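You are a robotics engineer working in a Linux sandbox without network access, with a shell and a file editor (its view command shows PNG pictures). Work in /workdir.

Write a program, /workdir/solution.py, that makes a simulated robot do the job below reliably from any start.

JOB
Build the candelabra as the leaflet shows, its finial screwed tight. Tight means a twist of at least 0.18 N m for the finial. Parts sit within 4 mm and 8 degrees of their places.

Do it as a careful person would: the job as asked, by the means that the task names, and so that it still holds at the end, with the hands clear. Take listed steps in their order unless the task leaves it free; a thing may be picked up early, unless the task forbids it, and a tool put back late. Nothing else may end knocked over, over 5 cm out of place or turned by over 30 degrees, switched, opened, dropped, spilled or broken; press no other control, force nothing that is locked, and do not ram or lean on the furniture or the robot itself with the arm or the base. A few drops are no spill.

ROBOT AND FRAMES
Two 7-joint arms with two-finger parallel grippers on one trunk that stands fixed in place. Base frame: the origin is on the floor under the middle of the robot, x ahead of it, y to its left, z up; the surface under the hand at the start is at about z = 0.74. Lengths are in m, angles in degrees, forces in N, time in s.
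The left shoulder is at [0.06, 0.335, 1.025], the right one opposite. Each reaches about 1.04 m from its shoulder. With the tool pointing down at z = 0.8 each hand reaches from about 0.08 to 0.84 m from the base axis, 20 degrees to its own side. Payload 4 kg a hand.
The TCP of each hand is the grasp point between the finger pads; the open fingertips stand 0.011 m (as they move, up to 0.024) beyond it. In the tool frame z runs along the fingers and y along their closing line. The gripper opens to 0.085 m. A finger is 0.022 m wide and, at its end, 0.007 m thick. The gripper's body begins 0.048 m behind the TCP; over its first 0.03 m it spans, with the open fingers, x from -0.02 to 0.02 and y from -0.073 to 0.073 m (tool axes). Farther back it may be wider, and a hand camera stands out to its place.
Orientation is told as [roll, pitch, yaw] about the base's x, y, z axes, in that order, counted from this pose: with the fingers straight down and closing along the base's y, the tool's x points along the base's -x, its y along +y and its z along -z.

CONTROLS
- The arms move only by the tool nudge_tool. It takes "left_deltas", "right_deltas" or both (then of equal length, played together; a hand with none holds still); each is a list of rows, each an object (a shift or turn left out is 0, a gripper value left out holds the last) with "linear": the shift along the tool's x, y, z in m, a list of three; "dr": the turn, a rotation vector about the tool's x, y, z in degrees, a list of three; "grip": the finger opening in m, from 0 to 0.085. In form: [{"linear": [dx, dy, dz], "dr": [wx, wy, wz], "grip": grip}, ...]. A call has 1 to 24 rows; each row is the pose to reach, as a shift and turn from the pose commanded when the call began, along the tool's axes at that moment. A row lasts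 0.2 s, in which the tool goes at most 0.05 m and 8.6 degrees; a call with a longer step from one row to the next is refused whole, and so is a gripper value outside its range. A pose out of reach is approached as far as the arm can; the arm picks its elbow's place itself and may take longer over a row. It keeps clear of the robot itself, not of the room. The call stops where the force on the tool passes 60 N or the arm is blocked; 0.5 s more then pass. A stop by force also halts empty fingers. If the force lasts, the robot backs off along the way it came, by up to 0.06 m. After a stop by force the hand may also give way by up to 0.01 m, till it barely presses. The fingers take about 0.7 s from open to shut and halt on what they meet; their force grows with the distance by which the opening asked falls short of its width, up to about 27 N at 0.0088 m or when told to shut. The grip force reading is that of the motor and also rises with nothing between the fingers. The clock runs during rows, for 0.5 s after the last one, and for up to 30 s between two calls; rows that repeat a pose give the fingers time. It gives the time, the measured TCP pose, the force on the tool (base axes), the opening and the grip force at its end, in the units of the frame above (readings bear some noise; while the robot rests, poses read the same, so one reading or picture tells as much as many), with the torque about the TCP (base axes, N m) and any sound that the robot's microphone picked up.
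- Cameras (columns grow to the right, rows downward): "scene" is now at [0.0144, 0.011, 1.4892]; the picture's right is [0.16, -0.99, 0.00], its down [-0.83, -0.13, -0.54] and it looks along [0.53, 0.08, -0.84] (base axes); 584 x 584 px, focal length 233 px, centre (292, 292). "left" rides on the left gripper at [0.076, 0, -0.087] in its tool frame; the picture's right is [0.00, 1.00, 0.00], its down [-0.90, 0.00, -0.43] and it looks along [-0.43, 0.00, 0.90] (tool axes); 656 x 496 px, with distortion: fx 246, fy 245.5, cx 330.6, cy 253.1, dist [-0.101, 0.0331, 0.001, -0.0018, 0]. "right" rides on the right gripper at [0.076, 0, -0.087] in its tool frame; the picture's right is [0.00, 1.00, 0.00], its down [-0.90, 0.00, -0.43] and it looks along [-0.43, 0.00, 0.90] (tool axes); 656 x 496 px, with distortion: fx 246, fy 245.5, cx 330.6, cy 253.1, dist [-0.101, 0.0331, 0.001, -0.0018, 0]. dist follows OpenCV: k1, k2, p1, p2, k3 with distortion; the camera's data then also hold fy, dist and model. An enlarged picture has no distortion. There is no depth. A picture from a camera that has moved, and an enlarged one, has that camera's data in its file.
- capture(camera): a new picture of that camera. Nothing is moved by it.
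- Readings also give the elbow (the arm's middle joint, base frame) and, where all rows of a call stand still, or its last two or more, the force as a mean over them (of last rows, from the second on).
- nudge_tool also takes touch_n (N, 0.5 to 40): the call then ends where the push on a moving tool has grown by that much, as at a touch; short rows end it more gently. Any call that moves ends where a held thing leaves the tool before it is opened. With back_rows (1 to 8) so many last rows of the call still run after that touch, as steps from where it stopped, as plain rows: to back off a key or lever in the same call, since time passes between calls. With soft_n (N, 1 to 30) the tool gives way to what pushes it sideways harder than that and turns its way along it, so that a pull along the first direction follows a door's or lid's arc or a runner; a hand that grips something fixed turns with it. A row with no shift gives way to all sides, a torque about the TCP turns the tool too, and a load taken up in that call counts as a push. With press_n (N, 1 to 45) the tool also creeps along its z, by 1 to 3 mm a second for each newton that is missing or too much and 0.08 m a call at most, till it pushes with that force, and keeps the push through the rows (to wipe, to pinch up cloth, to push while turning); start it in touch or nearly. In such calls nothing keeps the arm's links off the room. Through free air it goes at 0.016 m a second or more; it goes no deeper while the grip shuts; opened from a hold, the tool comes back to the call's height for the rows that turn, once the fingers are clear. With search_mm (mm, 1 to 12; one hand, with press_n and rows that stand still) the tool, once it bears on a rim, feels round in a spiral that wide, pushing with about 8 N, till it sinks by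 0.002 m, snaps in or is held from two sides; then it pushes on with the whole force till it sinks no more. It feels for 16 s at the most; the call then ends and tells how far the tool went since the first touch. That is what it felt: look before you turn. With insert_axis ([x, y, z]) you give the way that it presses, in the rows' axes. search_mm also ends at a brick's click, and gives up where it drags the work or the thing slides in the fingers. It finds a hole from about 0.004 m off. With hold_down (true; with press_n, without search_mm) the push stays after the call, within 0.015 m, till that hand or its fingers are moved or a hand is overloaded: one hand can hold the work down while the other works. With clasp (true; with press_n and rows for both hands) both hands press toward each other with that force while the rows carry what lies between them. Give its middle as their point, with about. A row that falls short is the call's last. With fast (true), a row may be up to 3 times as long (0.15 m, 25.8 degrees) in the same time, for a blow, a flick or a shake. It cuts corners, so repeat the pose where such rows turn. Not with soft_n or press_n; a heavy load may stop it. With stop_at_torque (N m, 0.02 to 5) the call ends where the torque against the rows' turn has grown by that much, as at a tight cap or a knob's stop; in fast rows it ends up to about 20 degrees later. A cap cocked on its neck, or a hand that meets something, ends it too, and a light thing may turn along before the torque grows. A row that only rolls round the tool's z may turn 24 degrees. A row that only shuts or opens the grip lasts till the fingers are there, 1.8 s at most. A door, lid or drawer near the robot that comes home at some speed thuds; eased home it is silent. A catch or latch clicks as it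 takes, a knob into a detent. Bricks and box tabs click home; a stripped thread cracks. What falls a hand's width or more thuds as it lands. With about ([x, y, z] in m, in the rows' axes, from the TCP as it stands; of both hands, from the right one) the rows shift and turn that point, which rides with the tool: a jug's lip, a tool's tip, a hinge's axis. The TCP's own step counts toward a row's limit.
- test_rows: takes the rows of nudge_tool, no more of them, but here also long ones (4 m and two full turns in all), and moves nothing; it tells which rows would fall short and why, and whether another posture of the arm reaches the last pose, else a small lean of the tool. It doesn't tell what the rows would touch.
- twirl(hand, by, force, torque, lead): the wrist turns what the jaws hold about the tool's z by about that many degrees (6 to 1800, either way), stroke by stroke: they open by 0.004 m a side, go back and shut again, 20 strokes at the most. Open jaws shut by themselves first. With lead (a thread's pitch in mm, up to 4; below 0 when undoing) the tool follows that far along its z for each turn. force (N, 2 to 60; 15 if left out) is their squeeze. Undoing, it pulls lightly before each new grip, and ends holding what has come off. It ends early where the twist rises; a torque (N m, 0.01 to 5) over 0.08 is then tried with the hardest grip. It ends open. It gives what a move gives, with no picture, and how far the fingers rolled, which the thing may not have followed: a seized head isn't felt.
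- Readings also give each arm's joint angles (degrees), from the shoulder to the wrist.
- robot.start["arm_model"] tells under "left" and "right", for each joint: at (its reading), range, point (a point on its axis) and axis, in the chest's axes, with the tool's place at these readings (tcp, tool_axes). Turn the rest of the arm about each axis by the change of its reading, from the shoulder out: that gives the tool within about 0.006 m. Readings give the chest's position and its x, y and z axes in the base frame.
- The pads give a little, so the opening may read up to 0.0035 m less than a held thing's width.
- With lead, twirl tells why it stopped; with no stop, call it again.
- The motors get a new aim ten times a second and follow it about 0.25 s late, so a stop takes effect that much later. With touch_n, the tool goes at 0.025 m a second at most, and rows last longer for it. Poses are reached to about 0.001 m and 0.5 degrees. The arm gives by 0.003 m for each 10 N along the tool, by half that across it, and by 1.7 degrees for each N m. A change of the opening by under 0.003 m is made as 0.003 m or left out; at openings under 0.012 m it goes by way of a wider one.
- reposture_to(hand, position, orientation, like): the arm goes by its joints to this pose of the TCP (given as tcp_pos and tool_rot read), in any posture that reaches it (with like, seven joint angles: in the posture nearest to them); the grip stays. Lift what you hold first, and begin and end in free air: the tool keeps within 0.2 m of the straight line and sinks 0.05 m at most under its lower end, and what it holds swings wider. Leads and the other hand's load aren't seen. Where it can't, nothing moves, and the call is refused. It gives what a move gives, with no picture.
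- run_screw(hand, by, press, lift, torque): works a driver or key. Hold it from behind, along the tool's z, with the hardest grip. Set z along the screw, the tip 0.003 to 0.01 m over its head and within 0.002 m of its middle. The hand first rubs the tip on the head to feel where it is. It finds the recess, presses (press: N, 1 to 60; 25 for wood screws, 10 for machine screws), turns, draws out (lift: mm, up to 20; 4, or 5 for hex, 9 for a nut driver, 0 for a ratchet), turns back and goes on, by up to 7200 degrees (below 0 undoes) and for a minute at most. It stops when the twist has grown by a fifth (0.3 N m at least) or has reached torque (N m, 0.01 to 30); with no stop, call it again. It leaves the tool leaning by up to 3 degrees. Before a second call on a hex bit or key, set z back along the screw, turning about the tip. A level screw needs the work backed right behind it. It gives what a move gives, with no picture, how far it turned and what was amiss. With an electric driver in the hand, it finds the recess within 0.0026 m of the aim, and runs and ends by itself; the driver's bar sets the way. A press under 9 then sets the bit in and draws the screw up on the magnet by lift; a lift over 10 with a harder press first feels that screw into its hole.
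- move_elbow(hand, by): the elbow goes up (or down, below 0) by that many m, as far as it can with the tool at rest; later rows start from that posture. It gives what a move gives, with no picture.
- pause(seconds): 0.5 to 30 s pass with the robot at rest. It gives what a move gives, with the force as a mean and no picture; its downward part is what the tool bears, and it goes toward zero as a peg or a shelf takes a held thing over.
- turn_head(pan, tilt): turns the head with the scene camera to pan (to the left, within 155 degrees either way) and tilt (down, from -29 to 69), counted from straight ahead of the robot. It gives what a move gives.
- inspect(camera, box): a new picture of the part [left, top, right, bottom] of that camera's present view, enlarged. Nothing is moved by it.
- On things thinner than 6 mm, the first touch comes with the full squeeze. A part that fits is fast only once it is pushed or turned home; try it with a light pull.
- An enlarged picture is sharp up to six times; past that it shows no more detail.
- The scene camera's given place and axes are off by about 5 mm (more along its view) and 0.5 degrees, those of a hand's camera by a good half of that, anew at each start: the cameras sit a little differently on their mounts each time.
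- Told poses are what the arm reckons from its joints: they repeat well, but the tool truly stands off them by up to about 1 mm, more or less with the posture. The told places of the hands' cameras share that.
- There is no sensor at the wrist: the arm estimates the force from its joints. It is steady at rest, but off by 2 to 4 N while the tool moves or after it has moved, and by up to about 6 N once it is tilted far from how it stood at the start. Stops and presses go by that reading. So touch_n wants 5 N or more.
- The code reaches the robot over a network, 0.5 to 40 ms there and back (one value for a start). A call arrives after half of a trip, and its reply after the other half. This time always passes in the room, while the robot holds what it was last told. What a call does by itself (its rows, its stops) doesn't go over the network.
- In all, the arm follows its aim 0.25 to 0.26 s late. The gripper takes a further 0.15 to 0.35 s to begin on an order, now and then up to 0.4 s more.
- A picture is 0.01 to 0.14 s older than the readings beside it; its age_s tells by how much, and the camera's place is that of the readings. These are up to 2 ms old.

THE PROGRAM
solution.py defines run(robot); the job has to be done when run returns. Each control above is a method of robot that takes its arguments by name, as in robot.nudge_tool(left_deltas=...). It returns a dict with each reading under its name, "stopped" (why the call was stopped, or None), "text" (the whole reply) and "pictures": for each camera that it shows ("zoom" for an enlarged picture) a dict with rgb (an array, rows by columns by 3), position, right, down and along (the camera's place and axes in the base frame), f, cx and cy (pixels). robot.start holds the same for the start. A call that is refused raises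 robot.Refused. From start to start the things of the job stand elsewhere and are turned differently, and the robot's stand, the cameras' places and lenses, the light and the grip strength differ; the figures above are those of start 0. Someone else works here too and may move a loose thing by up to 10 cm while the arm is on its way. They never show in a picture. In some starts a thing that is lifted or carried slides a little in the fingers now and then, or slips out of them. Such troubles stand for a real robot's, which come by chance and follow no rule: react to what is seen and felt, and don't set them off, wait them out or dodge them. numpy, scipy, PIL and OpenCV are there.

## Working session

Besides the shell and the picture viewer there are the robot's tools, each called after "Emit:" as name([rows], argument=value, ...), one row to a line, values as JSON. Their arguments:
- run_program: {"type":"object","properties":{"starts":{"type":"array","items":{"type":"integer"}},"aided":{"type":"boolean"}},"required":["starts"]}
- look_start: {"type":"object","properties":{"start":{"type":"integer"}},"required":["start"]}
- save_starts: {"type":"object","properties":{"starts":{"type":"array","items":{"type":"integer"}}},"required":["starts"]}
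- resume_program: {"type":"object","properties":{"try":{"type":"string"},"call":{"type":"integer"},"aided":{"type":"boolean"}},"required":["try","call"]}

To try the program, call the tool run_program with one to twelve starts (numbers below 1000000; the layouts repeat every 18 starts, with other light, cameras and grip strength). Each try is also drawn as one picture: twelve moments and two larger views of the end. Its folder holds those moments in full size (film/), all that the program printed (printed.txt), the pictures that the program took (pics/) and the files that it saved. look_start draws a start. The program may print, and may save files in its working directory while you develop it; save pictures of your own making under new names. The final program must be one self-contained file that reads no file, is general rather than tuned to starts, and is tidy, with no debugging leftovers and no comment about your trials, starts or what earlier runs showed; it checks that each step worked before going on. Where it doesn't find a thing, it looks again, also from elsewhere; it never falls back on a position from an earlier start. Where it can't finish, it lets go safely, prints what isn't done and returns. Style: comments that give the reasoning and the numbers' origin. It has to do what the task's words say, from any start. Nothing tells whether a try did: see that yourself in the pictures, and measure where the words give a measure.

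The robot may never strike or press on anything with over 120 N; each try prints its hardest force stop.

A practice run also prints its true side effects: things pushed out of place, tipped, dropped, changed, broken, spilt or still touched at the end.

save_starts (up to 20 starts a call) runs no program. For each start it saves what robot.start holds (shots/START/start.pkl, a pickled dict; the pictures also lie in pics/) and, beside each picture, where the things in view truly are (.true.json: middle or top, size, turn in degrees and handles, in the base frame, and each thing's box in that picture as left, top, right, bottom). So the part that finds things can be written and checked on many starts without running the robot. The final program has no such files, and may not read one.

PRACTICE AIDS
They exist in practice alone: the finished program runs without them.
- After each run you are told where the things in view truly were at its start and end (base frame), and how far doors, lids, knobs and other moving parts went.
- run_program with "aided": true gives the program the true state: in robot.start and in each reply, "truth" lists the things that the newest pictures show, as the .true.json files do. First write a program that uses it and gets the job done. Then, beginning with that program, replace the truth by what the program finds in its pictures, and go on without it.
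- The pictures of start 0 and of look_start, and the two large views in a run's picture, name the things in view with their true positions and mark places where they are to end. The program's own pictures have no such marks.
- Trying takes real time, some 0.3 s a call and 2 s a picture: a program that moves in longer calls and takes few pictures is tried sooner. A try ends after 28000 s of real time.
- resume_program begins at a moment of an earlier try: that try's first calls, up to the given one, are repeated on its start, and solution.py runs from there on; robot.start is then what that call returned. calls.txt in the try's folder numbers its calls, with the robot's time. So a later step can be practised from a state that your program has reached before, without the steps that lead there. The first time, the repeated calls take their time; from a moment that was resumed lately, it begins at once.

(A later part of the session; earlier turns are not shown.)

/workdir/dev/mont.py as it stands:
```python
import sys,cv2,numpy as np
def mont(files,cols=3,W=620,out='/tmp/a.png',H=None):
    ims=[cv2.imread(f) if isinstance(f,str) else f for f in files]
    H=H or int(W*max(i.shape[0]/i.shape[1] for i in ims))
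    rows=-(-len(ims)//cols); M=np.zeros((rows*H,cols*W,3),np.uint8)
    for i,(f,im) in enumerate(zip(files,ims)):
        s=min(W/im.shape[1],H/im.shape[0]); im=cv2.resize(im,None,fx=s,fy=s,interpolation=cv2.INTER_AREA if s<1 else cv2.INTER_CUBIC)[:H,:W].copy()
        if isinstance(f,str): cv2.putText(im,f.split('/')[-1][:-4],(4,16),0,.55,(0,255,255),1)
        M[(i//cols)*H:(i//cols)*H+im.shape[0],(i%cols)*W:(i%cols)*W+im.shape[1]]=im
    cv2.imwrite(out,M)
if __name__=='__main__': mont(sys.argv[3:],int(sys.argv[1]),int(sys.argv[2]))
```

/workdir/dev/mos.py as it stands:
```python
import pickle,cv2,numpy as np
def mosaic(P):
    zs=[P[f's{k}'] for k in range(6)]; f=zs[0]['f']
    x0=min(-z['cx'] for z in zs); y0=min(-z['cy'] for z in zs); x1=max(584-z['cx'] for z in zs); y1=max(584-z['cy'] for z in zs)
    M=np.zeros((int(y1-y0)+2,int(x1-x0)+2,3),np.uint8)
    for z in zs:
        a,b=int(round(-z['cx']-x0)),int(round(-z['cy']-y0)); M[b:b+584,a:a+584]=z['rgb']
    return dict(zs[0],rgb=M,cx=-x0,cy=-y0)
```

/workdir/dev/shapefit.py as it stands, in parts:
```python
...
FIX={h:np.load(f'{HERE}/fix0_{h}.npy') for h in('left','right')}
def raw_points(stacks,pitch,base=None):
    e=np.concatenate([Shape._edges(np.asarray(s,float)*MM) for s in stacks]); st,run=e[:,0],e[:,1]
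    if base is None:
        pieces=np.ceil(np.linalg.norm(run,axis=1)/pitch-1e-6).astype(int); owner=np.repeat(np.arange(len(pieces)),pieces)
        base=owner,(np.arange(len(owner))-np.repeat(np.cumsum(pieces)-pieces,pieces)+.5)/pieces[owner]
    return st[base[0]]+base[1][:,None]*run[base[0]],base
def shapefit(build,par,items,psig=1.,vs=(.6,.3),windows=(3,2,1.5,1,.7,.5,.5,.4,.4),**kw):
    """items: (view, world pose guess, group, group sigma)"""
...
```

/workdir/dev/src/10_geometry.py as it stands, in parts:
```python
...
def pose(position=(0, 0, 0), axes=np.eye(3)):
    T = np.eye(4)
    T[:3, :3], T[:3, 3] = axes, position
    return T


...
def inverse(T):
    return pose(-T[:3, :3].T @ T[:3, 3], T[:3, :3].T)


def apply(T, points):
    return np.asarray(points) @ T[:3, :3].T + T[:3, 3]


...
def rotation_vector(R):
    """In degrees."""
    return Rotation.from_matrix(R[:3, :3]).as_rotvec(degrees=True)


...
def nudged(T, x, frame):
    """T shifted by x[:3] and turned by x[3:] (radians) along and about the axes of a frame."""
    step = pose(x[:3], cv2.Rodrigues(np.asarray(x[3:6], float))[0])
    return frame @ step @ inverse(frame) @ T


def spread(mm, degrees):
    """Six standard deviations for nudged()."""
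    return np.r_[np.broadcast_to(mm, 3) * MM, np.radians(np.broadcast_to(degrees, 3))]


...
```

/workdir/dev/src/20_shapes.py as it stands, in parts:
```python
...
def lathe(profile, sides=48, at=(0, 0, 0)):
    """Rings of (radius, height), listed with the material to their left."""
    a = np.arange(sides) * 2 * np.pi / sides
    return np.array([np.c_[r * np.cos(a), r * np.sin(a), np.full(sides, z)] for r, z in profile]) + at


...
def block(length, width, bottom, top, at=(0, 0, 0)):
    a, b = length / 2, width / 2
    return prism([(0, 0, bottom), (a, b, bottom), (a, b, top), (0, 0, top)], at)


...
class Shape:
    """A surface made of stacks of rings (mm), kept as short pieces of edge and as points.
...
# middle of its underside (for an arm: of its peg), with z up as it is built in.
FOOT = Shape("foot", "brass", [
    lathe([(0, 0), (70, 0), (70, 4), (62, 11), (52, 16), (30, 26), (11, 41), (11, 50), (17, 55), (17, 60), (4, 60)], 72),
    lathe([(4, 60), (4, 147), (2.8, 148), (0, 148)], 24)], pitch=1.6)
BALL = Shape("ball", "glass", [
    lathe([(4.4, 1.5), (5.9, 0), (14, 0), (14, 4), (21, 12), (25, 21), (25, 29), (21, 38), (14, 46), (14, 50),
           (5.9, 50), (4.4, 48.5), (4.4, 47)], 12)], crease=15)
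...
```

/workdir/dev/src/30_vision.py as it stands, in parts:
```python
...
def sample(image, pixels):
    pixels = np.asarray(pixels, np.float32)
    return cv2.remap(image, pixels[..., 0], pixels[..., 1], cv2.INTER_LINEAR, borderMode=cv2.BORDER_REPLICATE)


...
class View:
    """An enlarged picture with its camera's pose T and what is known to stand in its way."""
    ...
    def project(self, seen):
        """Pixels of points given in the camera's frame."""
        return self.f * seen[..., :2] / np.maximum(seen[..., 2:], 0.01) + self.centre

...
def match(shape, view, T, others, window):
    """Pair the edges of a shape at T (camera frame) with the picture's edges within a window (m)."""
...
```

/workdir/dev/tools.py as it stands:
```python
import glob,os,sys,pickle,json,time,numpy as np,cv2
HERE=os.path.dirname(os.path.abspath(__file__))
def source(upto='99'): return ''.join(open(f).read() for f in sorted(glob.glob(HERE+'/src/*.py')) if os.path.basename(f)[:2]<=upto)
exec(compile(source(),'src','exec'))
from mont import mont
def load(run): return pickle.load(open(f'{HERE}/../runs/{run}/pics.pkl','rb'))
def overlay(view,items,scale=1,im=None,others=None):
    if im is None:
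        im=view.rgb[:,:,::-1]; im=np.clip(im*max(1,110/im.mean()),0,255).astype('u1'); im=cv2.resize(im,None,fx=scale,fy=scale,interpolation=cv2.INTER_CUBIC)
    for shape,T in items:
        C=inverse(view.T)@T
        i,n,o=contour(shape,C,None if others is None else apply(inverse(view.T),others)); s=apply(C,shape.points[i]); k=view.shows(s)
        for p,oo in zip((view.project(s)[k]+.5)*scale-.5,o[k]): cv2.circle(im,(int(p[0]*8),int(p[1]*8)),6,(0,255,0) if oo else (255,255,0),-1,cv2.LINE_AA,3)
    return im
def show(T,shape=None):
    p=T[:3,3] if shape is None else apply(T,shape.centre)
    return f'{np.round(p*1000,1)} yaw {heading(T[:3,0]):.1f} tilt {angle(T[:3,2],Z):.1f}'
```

View /tmp/a.png

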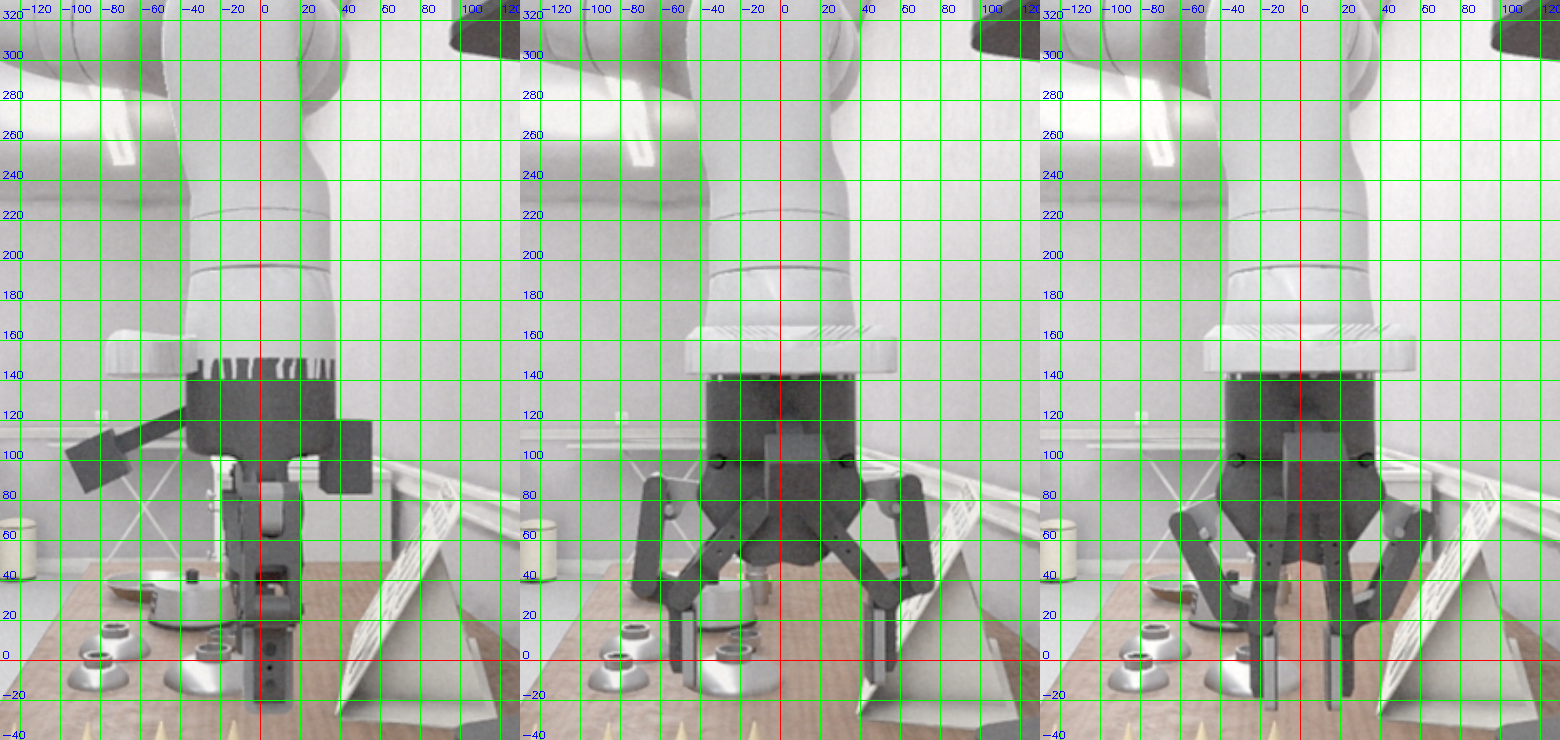

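```bash
cd /workdir/dev; cat > t4.py <<'E'
from shapefit import *
TR={0:(0.481,0.051),5:(0.455,0.011),14:(0.567,0.099)}
def build(r0,z0,r1,z1,r2,z2,r3,z3,rc,zc0,zc1,rr,zt,rt):
    return [lathe([(0,0),(r0,0),(r0,z0),(r1,z1),(r2,z2),(r2-2,z2-.1),(r3,z3),(11,39.5),(11,49.5),(rc,zc0),(rc,zc1),(4,zc1)],72),lathe([(rr,zc1),(rr,zt-1),(rt,zt),(0,zt)],24)]
par=dict(r0=70,z0=4.4,r1=61,z1=10.5,r2=52,z2=16,r3=33,z3=25,rc=17,zc0=55,zc1=60,rr=4,zt=148,rt=3)
keys=list(par); p0=np.array(list(par.values()),float); n=len(keys)
sets=[];items=[]
for s in TR:
    P=load(f'007_start{s}')
    for h in('left','right'):
        k=len(sets); sets.append((s,h))
        for i in range(10):
            z=P[f'f_{h}{i}']; items.append((View(z,np.eye(4),pose(*z['tool']),.085),k))
sig=np.r_[np.full(n,.7),np.tile(np.r_[spread(3,.4),1*MM,1*MM,.5*MM],6),np.tile(spread(.3,.05),len(items))]
x=np.zeros(len(sig))
def place(x,j):
    v,k=items[j]; a=n+9*k; b=n+54+6*j
    C=v.told@nudged(np.eye(4),x[a:a+6],np.eye(4))@nudged(np.eye(4),x[b:b+6],np.eye(4))
    return inverse(C)@pose(np.r_[TR[sets[k][0]],TABLE]+x[a+6:a+9])
for it,w in enumerate((7,5,3.5,2.5,1.5,1,.7,.6,.5,.5)):
    p=p0+x[:n]; st=build(*p); S=Shape('s','brass',st,pitch=1.6,crease=30); P,base=raw_points(st,S.pitch)
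    Ps=[raw_points(build(*(p+np.eye(n)[i]*sig[i]*.01)),S.pitch,base)[0] for i in range(n)]
    rows=[]
    for j,(v,k) in enumerate(items):
        m=match(S,v,place(x,j),None,w*MM)
        def res(x,P): return np.sum((v.project(apply(place(x,j),P[m['index']]))-m['goal'])*m['normals'],1)*m['metres']
        e=res(x,P); idx=list(range(n))+list(range(n+9*k,n+9*k+9))+list(range(n+54+6*j,n+54+6*j+6)); J=[]
        for i in idx:
            d=np.zeros(len(x)); d[i]=sig[i]*.01
            J.append((res(x+d,Ps[i] if i<n else P)-e)*100*(0 if i<n and it<3 else 1))
        rows.append((np.array(idx),np.array(J).T,e,S.lengths[m['index']]*m['trust'],.3*m['reach']*m['metres']))
    mv=np.zeros(len(x))
    for _ in range(4):
        H=np.eye(len(x)); g=x/sig
        for idx,J,e,L,sc in rows:
            W=L/.005/(sc**2+(e+J@mv[idx])**2); H[np.ix_(idx,idx)]+=J.T*W@J; g[idx]+=J.T*W@e
        mv=-np.linalg.solve(H,g)
    x+=mv*sig
sd=np.sqrt(np.diag(np.linalg.inv(H)))*sig
print(' '.join(f'{k}={a:.2f}({b:.2f})' for k,a,b in zip(keys,p0+x[:n],sd)))
np.set_printoptions(precision=2,suppress=True,linewidth=200)
for k,s in enumerate(sets):
    a=n+9*k; print(s,x[a:a+3]*1e3,np.degrees(x[a+3:a+6]),x[a+6:a+9]*1e3,'sd',sd[a:a+3]*1e3,np.degrees(sd[a+3:a+6]))
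    np.save(f'fix{s[0]}_{s[1]}_b.npy',nudged(np.eye(4),x[a:a+6],np.eye(4)))
V6=x[n+54:].reshape(-1,6); print('per view rms',V6[:,:3].std(0)*1e3,np.degrees(V6[:,3:].std(0)))
for h in('left','right'): print(FIX[h][:3,3]*1e3,rotation_vector(FIX[h]))
mont([overlay(items[j][0],[(S,items[j][0].T@place(x,j))]) for j in (0,1,2,8,41,52)],3,640)
E
time python3 t4.py
```

```text
r0=69.89(0.06) z0=6.58(0.03) r1=61.00(0.70) z1=10.50(0.70) r2=50.34(0.04) z2=17.25(0.03) r3=33.00(0.70) z3=25.00(0.70) rc=17.14(0.02) zc0=54.89(0.06) zc1=59.31(0.06) rr=3.92(0.01) zt=147.86(0.13) rt=3.09(0.02)
(0, 'left') [-3.69 -3.22  2.59] [-0.01  0.28 -0.04] [ 1.05  0.04 -0.19] sd [0.18 0.24 0.43] [0.02 0.04 0.06]
(0, 'right') [-1.92 -2.12  1.33] [-0.12 -0.15 -0.06] [-0.23  0.7  -0.04] sd [0.18 0.25 0.44] [0.02 0.04 0.06]
(5, 'left') [0.51 1.98 5.66] [ 0.08  0.2  -0.08] [ 0.67 -0.2  -0.19] sd [0.17 0.25 0.43] [0.02 0.04 0.06]
(5, 'right') [-2.62 -0.13 -5.77] [ 0.3  -0.05  0.2 ] [-0.92 -0.76 -0.07] sd [0.18 0.25 0.44] [0.02 0.04 0.06]
(14, 'left') [-3.46  2.04 -2.96] [ 0.08  0.16 -0.05] [-0.79 -0.56 -0.2 ] sd [0.18 0.25 0.43] [0.02 0.04 0.06]
(14, 'right') [-2.13  1.55 -3.71] [-0.15  0.2  -0.12] [ 0.04  1.69 -0.9 ] sd [0.18 0.25 0.44] [0.02 0.04 0.06]
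per view rms [0.12 0.11 0.19] [0.05 0.04 0.03]
[-3.44 -2.15  0.05] [-0.01  0.22 -0.2 ]
[-2.65 -2.53  1.87] [-0.15  0.05 -0.22]
real	0m6.643s
user	0m6.562s
sys	0m0.385s
```

View /tmp/a.png

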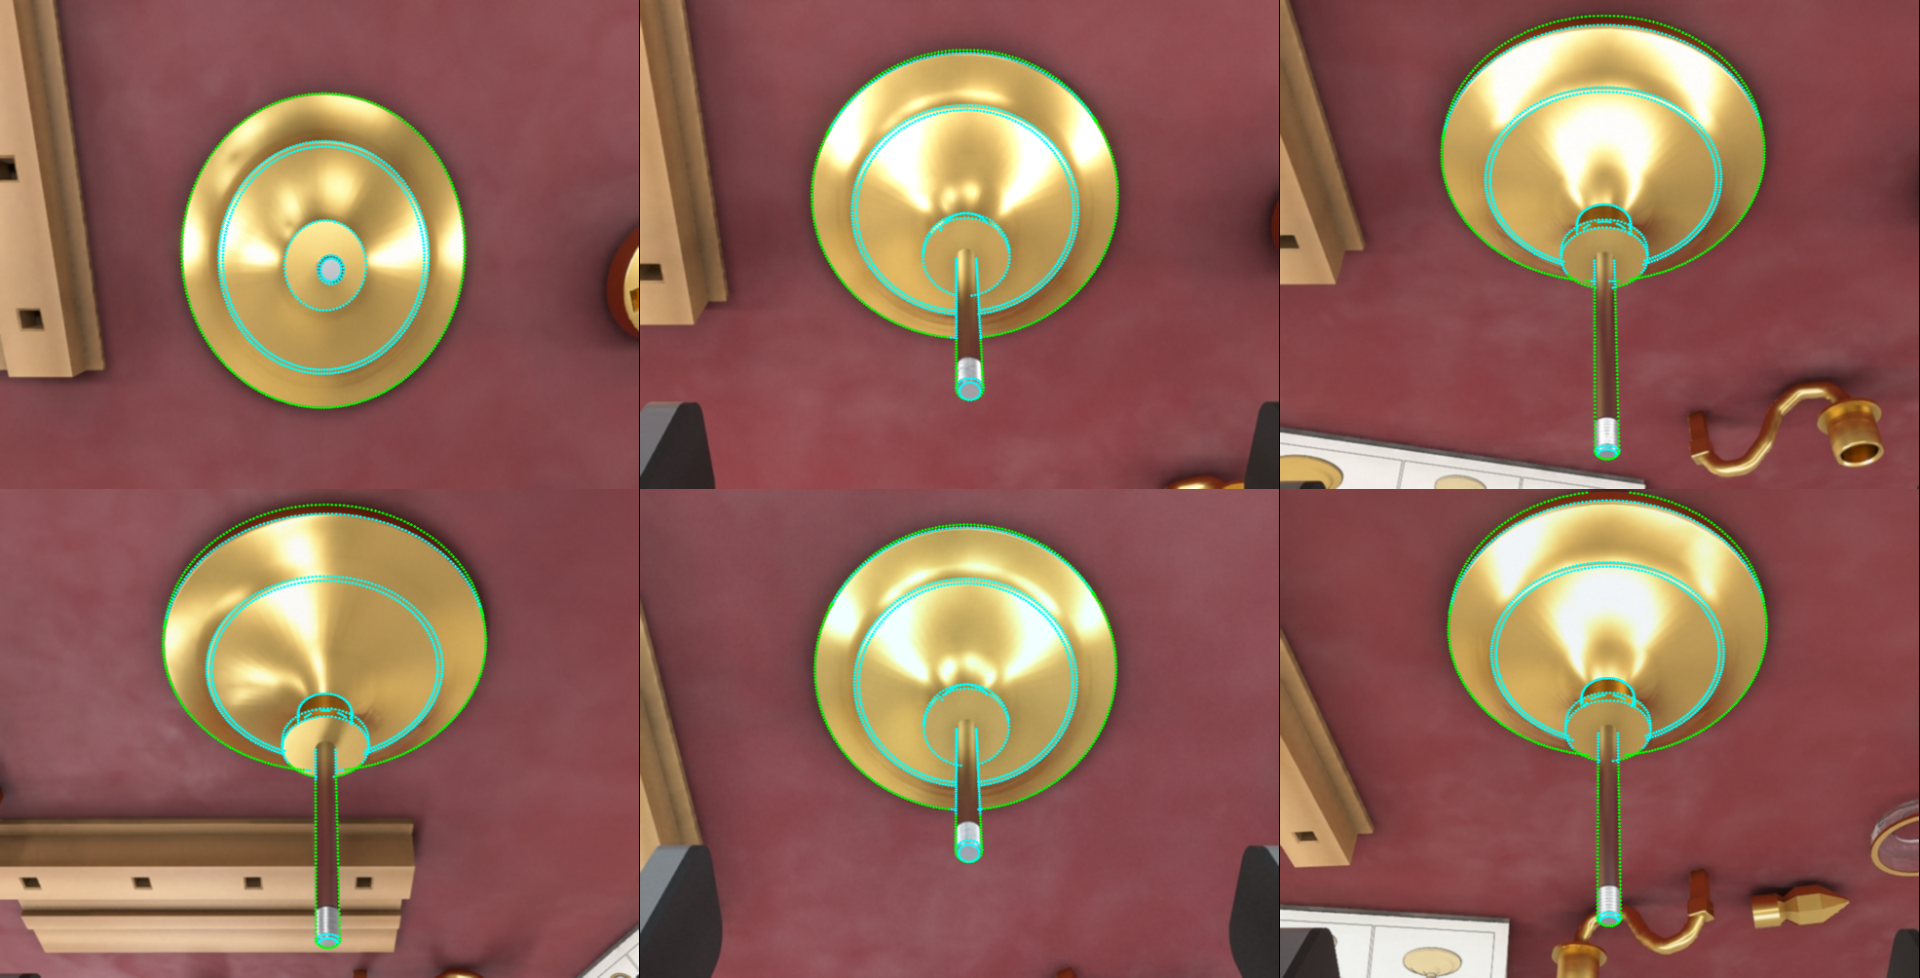

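```bash
cd /workdir/dev; python3 - <<'E'
s=open('src/20_shapes.py').read()
a=s.index('FOOT = Shape'); b=s.index('BALL = Shape')
s=s[:a]+'''FOOT = Shape("foot", "brass", [
    lathe([(0, 0), (70, 0), (70, 6.9), (50.4, 17), (50.4, 17.7), (30, 26), (11, 40), (11, 50), (17.1, 55.2),
           (17.1, 59.7), (4, 59.7)], 72),
    lathe([(4, 59.7), (4, 147), (3, 148), (0, 148)], 24)], pitch=1.6)
'''+s[b:]
open('src/20_shapes.py','w').write(s)
E
cat > t5.py <<'E'
from tools import *
from mos import mosaic
ims=[]
for s in (5,13):
    P=load(f'006_start{s}'); m=mosaic(P); ims.append(m['rgb'][:,:,::-1]); ims.append(np.vstack([P['left_over']['rgb'],P['right_over']['rgb']])[:,:,::-1]); print(m['rgb'].shape,P['left_over']['rgb'].shape,P.keys())
rows=[np.hstack([cv2.resize(i,(int(i.shape[1]*760/i.shape[0]),760),interpolation=cv2.INTER_AREA) for i in ims[k:k+2]]) for k in (0,2)]
w=min(r.shape[1] for r in rows); cv2.imwrite('/tmp/a.png',np.vstack([r[:,:w] for r in rows]))
E
python3 t5.py
```

```text
(1024, 1656, 3) (502, 656, 3) dict_keys(['scene', 's0', 's1', 's2', 's3', 's4', 's5', 'left_over', 'right_over'])
(1024, 1656, 3) (502, 656, 3) dict_keys(['scene', 's0', 's1', 's2', 's3', 's4', 's5', 'left_over', 'right_over'])
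```

View /tmp/a.png

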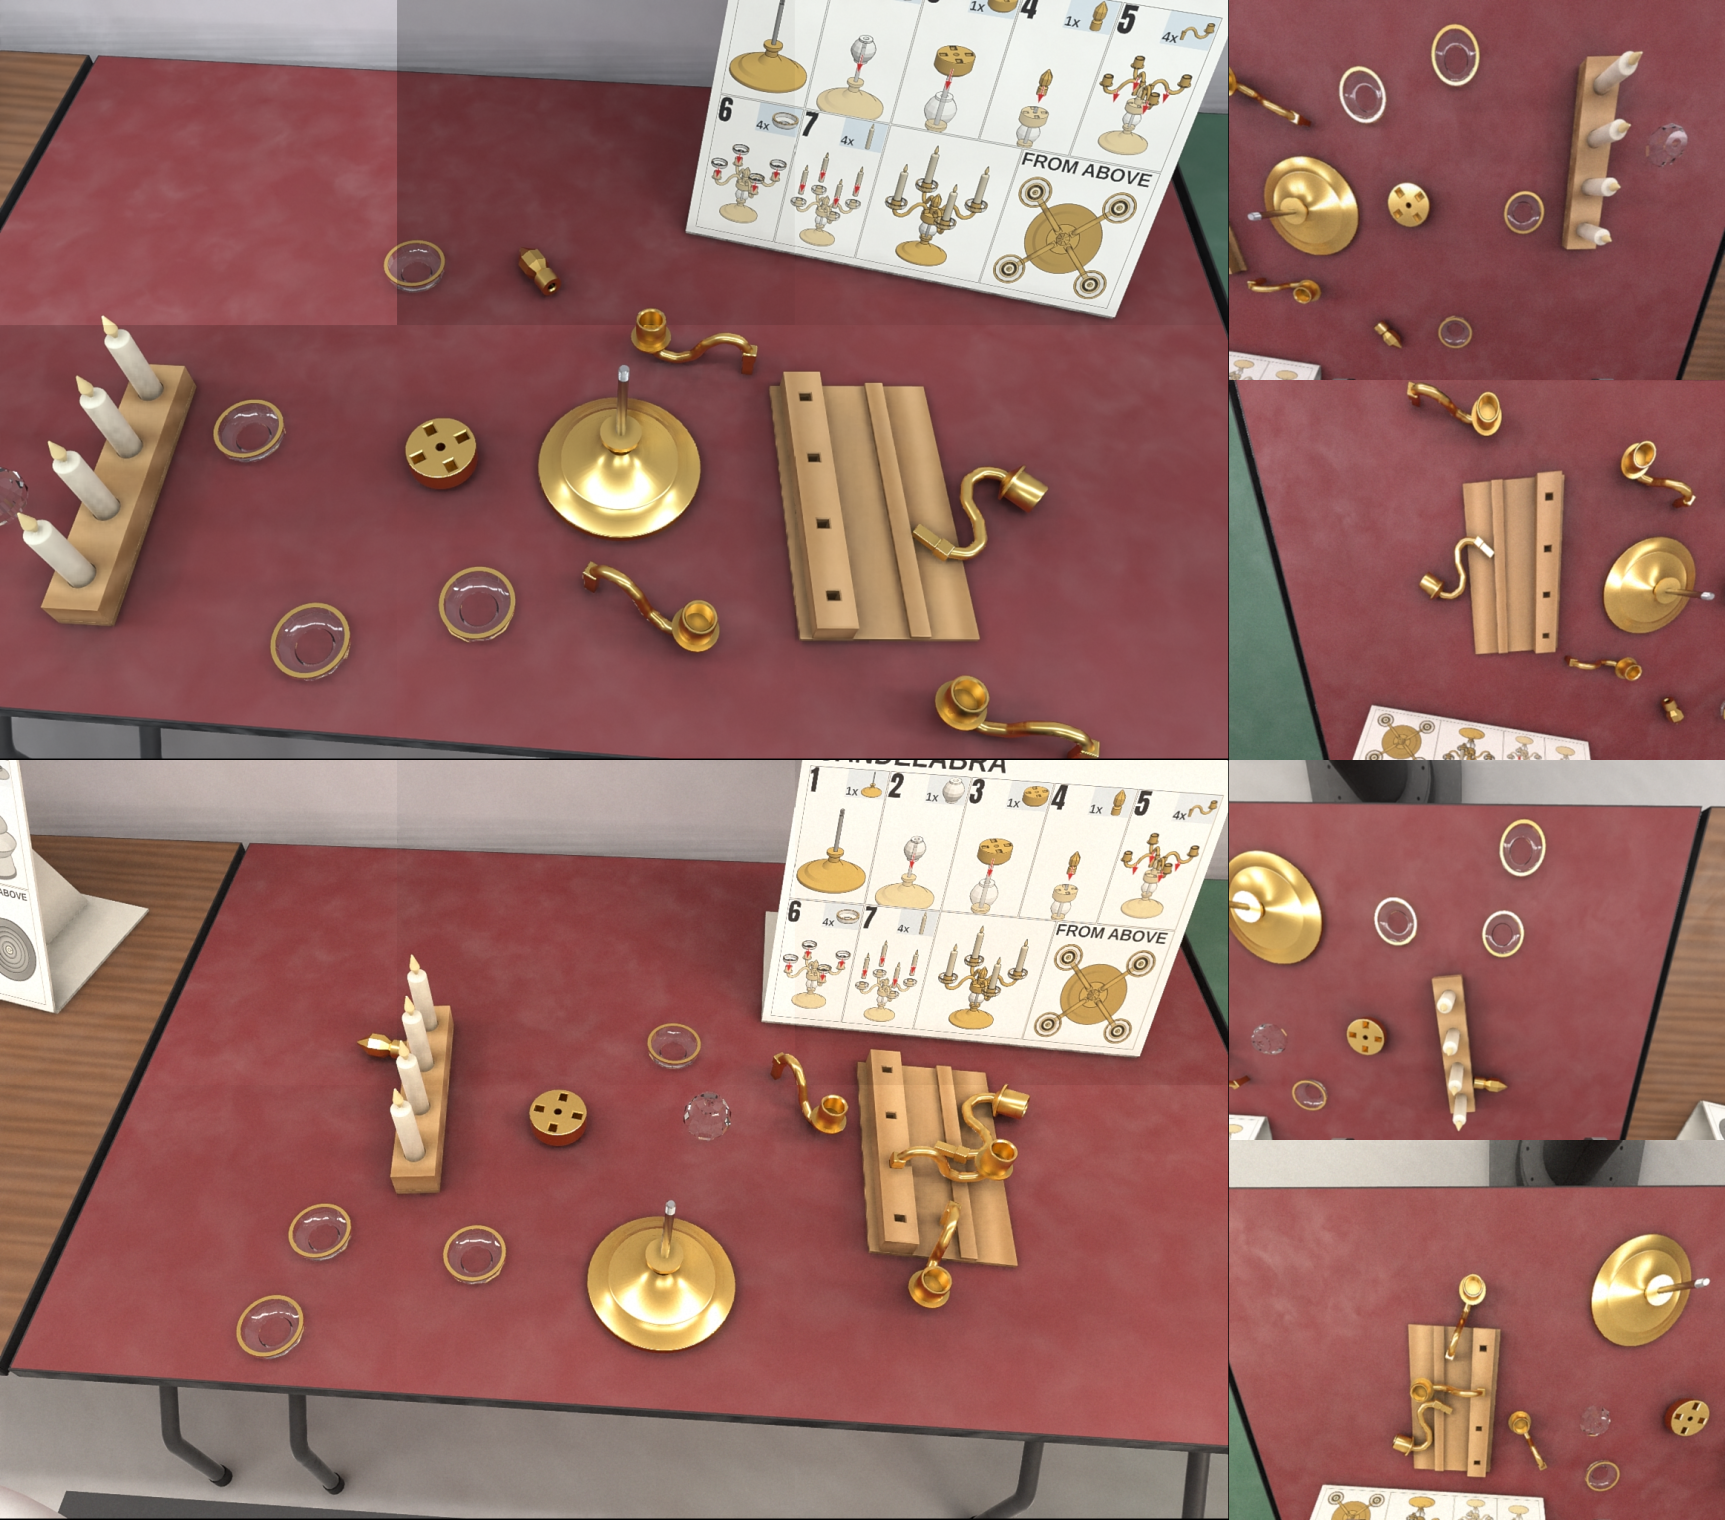

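```bash
cd /workdir; grep MV runs/007_start0/printed.txt; tail -25 runs/007_start0/calls.txt | cut -c1-200; grep -h -i -A6 "short" runs/00[1-5]*/printed.txt | head -40 | cut -c1-700; grep -h reposture runs/00*/calls.txt | head -5 | cut -c1-250; python3 -c "
import pickle;s=pickle.load(open('shots/0/start.pkl','rb'));print(s['arm_model'])"
```

```text
MV [0, 0, 0] [0.  0.  0.1] [0. 0. 0.] [1.9, 0.0, 1.5] 108.8
MV [0, 0, 0] [0. 0. 0.] [0. 0. 0.] [1.8, 0.0, 1.5] 109.5
MV [0.0003, 0, 0] [ 0.7 -0.1 -0.1] [0. 0. 0.] [2.0, 0.0, 2.0] 110.3
MV [0.0003, 0, 0] [-0.4  0.   0.1] [0. 0. 0.] [2.2, -0.1, 2.0] 111.0
MV [0, 0.0005, 0] [0.2 0.2 0.1] [0. 0. 0.] [1.8, -0.5, 2.2] 111.7
MV [0, 0.0005, 0] [-0.1 -0.5  0.1] [0. 0. 0.] [1.8, -0.6, 2.0] 112.4
MV [0, 0, 0.001] [ 0.2  0.1 -0. ] [0. 0. 0.] [2.0, -1.0, 2.1] 113.2
MV [0, 0, 0.001] [ 0.  -0.1  0.2] [0. 0. 0.] [1.4, -1.4, 2.1] 113.9
MV [0, 0, 0.005] [0.1  1.21 0.2 ] [0. 0. 0.] [-0.2, -1.1, 2.3] 114.6
MV [0, 0, 0.005] [-0.3  -0.49 -0.2 ] [0. 0. 0.] [0.4, -0.7, 1.6] 115.3
MV [0, 0, 0.02] [ 0.4  -0.16  0.6 ] [0. 0. 0.] [-0.1, -1.4, 2.2] 116.0
MV [0, 0, -0.02] [ 0.   -0.04 -0.7 ] [-0.1  0.1  0. ] [-1.2, 0.2, 3.2] 116.8
MV [-0.001, 0, 0] [0.1 0.4 0.1] [ 0.1 -0.1  0. ] [-1.2, -0.3, 3.3] 117.5
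MV [0.05, 0, 0] [-0.5  -0.01 -0.2 ] [0.  0.1 0. ] [0.2, 0.8, 2.3] 119.0
MV [0, 0, 0] [-0.1 -0.  -0. ] [ 0.  -0.1  0. ] [0.3, 0.7, 2.4] 119.7
MV slow [-0.7   0.32  9.7 ] [-0.1, 0.0, 90.1] [1.3, 1.6, 2.7] 122.2
MV slow [ 0.   -0.38 10.1 ] [-0.1, 0.0, 90.1] [0.5, 0.6, 2.6] 124.7
MV slow [0.7  0.22 9.8 ] [-0.1, 0.0, 90.1] [0.6, -0.2, 2.8] 127.3
89 99.5 s nudge_tool
90 102.8 s nudge_tool
91 102.8 s inspect
92 105.7 s nudge_tool
93 105.8 s inspect
94 108.1 s nudge_tool
95 108.1 s inspect
96 108.8 s nudge_tool
97 109.5 s nudge_tool
98 110.3 s nudge_tool
99 111.0 s nudge_tool
100 111.7 s nudge_tool
101 112.4 s nudge_tool
102 113.2 s nudge_tool
103 113.9 s nudge_tool
104 114.6 s nudge_tool
105 115.3 s nudge_tool
106 116.0 s nudge_tool
107 116.8 s nudge_tool
108 117.5 s nudge_tool
109 119.0 s nudge_tool
110 119.7 s nudge_tool
111 122.2 s nudge_tool
112 124.7 s nudge_tool
113 127.3 s nudge_tool
{'stopped': None, 'text': 'left hand would fall short: row 1, 2 (row 1: joint 6, 7 at its end (1 is at the shoulder); short by 0.001 m and 20.0 degrees; no clear posture reaches the last pose from here)', 'left hand would fall short': 'row 1, 2 (row 1: joint 6, 7 at its end (1 is at the shoulder); short by 0.001 m and 20.0 degrees; no clear posture reaches the last pose from here)', 'truth': [{'name': 'candelabra foot', 'centre': [0.481, 0.051, 0.814], 'size': [0.14, 0.14, 0.148], 'yaw': -47.0, 'tilt': 0, 'foot_top_z': [0.74, 0.888]}, {'name': 'crystal ball', 'centre': [0.274, 0.256, 0.765], 'size': [0.05, 0.05, 0.05], 'yaw': 175.0, 'tilt': 0, 'foot_top_z': [0.74, 0.79]}, {'name': 'arm hub',
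cal_left0 [262, 69, 399, 206] (502, 656, 3) 829.9 326.7 661.4
cal_left1 [289, 96, 371, 179] (502, 656, 3) 1377.9 329.9 921.5
cal_left2 [280, 223, 382, 325] (502, 656, 3) 1194.1 325.5 147.6
cal_left3 [268, 75, 392, 199] (502, 656, 3) 917.7 328.9 704.9
cal_left4 [271, 126, 387, 242] (502, 656, 3) 1023.3 334.0 547.8
cal_left5 [268, 75, 391, 198] (502, 656, 3) 925.1 330.9 710.2
{'left': {'at': [-3.94, 26.55, -32.14, 82.24, 14.24, 75.24, 150.88], 'range': [[-175.0, 175.0], [-126.0, 126.0], [-175.0, 175.0], [2.0, 145.0], [-175.0, 175.0], [-117.0, 117.0], [-175.0, 175.0]], 'point': [[0.06, 0.33, -0.1284], [0.0596, 0.3354, 0.0], [0.153, 0.3482, 0.1882], [0.2442, 0.3491, 0.3779], [0.4177, 0.2455, 0.3264], [0.5071, 0.1955, 0.2995], [0.5071, 0.1954, 0.132]], 'axis': [[0.0, 0.0, -1.0], [-0.0687, 0.9976, 0.0], [0.4459, 0.0307, 0.8945], [0.4165, 0.8775, -0.2378], [0.8452, -0.4701, -0.2543], [0.4861, 0.8739, 0.0001], [0.0005, -0.0001, -1.0]], 'slides': [False, False, False, False, False, False, False], 'tcp': [0.5072, 0.1953, -0.01], 'tool_axes': [[-1.0, -0.0006, -0.0004], [-0.0006, 1.0, -0.0001], [0.0005, -0.0001, -1.0]]}, 'right': {'at': [-14.79, 31.64, -49.7, 85.89, 24.6, 73.88, 142.48], 'range': [[-175.0, 175.0], [-126.0, 126.0], [-175.0, 175.0], [2.0, 145.0], [-175.0, 175.0], [-117.0, 117.0], [-175.0, 175.0]], 'point': [[0.06, -0.33, -0.1284], [0.0586, -0.3352, 0.0], [0.1637, -0.3695, 0.1791], [0.2674, -0.3927, 0.3608], [0.4232, -0.2656, 0.3055], [0.5038, -0.2034, 0.2762], [0.5037, -0.2032, 0.1087]], 'axis': [[0.0, 0.0, 1.0], [0.2553, 0.9669, 0.0], [-0.5071, 0.1339, -0.8514], [-0.4627, 0.7911, 0.4001], [-0.7616, -0.5857, 0.2773], [-0.6096, 0.7927, 0.0001], [-0.0002, -0.0003, 1.0]], 'slides': [False, False, False, False, False, False, False], 'tcp': [0.5038, -0.2031, -0.0333], 'tool_axes':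 [[-1.0, -0.0007, -0.0002], [-0.0007, 1.0, 0.0003], [0.0002, 0.0003, -1.0]]}}
```

```bash
cd /workdir/dev; cat > t6.py <<'E'
from tools import *
P=load('006_start5')
def rect(v,rgb,c,z,half,s=2.5):
    xs=np.arange(half[0],-half[0],-1/s); ys=np.arange(half[1],-half[1],-1/s)
    Yg,Xg=np.meshgrid(ys,xs); W=np.stack([Xg*MM+c[0],Yg*MM+c[1],0*Xg+z],-1)
    im=sample(rgb,v.project(apply(inverse(v.T),W)))[:,:,::-1].copy()
    for x in range(-half[0],half[0],20): r=int((half[0]-x)*s); cv2.line(im,(0,r),(2000,r),(0,255,0),1); cv2.putText(im,str(int(x+c[0]*1000)),(2,r-2),0,.35,(255,255,255))
    for y in range(-half[1],half[1],20): r=int((half[1]-y)*s); cv2.line(im,(r,0),(r,2000),(0,255,0),1); cv2.putText(im,str(int(y+c[1]*1000)),(r+1,12),0,.35,(255,255,255))
    return im
ims=[]
v=View(P['right_over'],np.load('fix5_right_b.npy')); print(v.T[:3,3])
ims.append(rect(v,P['right_over']['rgb'],(.46,-.2),.743,(160,100)))
Q=load('007_start5'); v=View(Q['f_left8'],np.load('fix5_left_b.npy')); print(v.T[:3,3])
v=View(P['left_over'],np.load('fix5_left_b.npy')); print(v.T[:3,3])
ims.append(rect(v,P['left_over']['rgb'],(.44,.44),.77,(160,100)))
ims.append(cv2.resize(Q['f_left8']['rgb'][:,:,::-1],(800,800*502//656))); ims[-1]=np.vstack([ims[-1],np.zeros((800-ims[-1].shape[0],800,3),'u1')])
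cv2.imwrite('/tmp/a.png',np.hstack(ims))
E
python3 t6.py; python3 -c "
import json,glob
for t in json.load(open(glob.glob('/workdir/shots/5/pics/*scene.true.json')[0])): print(t) if 'candle' in str(t) and 'taper' in str(t) else 0" | cut -c1-200
```

```text
[ 0.41998521 -0.2631523   1.26272654]
[0.45571477 0.23257859 1.02302059]
[0.42580257 0.26139073 1.25182369]
```

View /tmp/a.png

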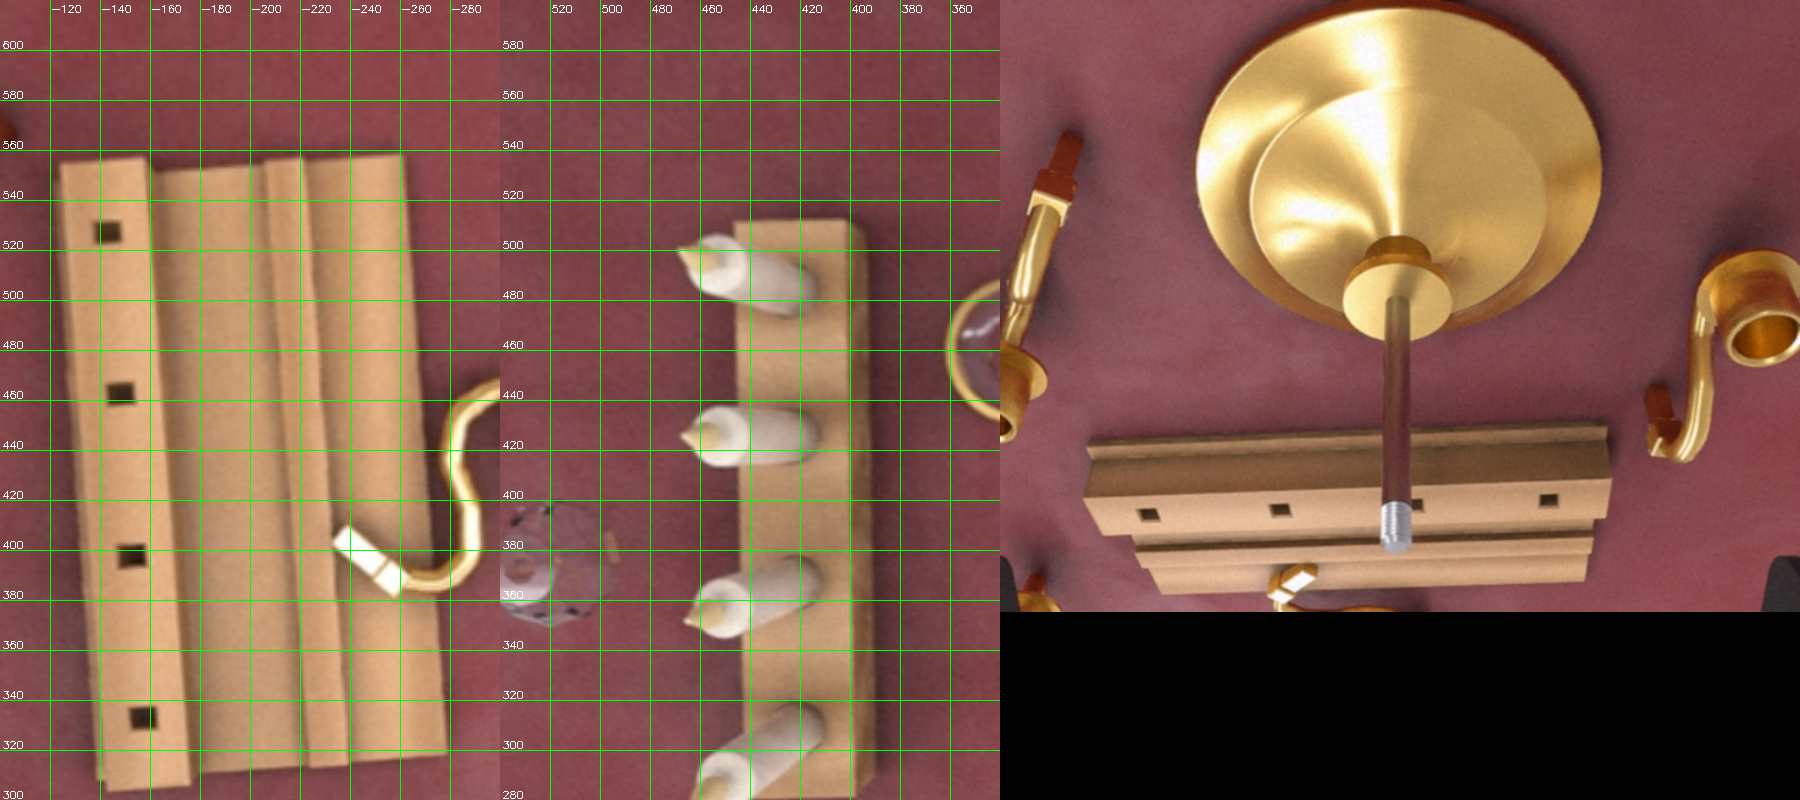

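```bash
cd /workdir/dev; cat > t7.py <<'E'
from shapefit import *
import shapefit
from mos import mosaic
P=load('006_start5'); Q=load('007_start5')
F={h:np.load(f'fix5_{h}_b.npy') for h in('left','right')}
def VV(z,h): return View(z,F[h],pose(*z['tool']),.085)
def build(L,W,h,by,bw,bh,ry,rw,rh):
    return [block(L,W,0,h),block(L,bw,h,bh,(0,by,0)),block(L,rw,h,rh,(0,ry,0))]
par=dict(L=238,W=140,h=5,by=47,bw=32,bh=26,ry=-21,rw=16,rh=11)
T=pose((.434,-.2005,.74),rot(Z,4.2))
vs=[VV(P['right_over'],'right'),VV(Q['f_left8'],'left'),VV(Q['f_right9'],'right'),VV(Q['f_left7'],'left')]
ims=shapefit.shapefit(build,par,[(v,T,0,spread((2,2,.1),(.05,.05,1))) for v in vs],psig=2.5,vs=(.3,.05),windows=(5,4,3,2,1.5,1,1,.7),pitch=3)
def build2(L,W,h): return [block(L,W,0,h)]
T=pose((.396,.4225,.74),rot(Z,1))
m=mosaic(P)
ims+=shapefit.shapefit(build2,dict(L=232,W=44,h=30),[(VV(P['left_over'],'left'),T,0,spread((2,2,.1),(.05,.05,1)))],psig=2,vs=(.3,.05),pitch=3)
mont(ims,3,640)
E
python3 t7.py; python3 -c "
import json,glob
t=json.load(open(glob.glob('/workdir/shots/5/pics/*scene.true.json')[0])); print(str(t)[:300])"
```

```text
L=240.69(0.12) W=140.39(0.10) h=3.99(0.04) by=44.61(0.05) bw=32.07(0.05) bh=25.95(0.05) ry=-23.42(0.05) rw=15.44(0.06) rh=8.67(0.05)
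 group 0 [ 433.2 -199.9  740.6] yaw 4.2 tilt 0.2
 q [0.79, 0.81, 0.83, 0.88]
L=230.61(0.25) W=44.53(0.12) h=31.82(0.32)
 group 0 [396.6 421.7 740. ] yaw 1.0 tilt 0.0
 q [0.85]
{'time_s': 0.0, 'things': [{'name': 'candelabra foot', 'centre': [0.455, 0.011, 0.814], 'size': [0.14, 0.14, 0.148], 'yaw': -92.0, 'tilt': 0, 'foot_top_z': [0.74, 0.888], 'box': [285, 286, 330, 334]}, {'name': 'crystal ball', 'centre': [0.375, 0.521, 0.765], 'size': [0.05, 0.05, 0.05], 'yaw': -91.0,
```

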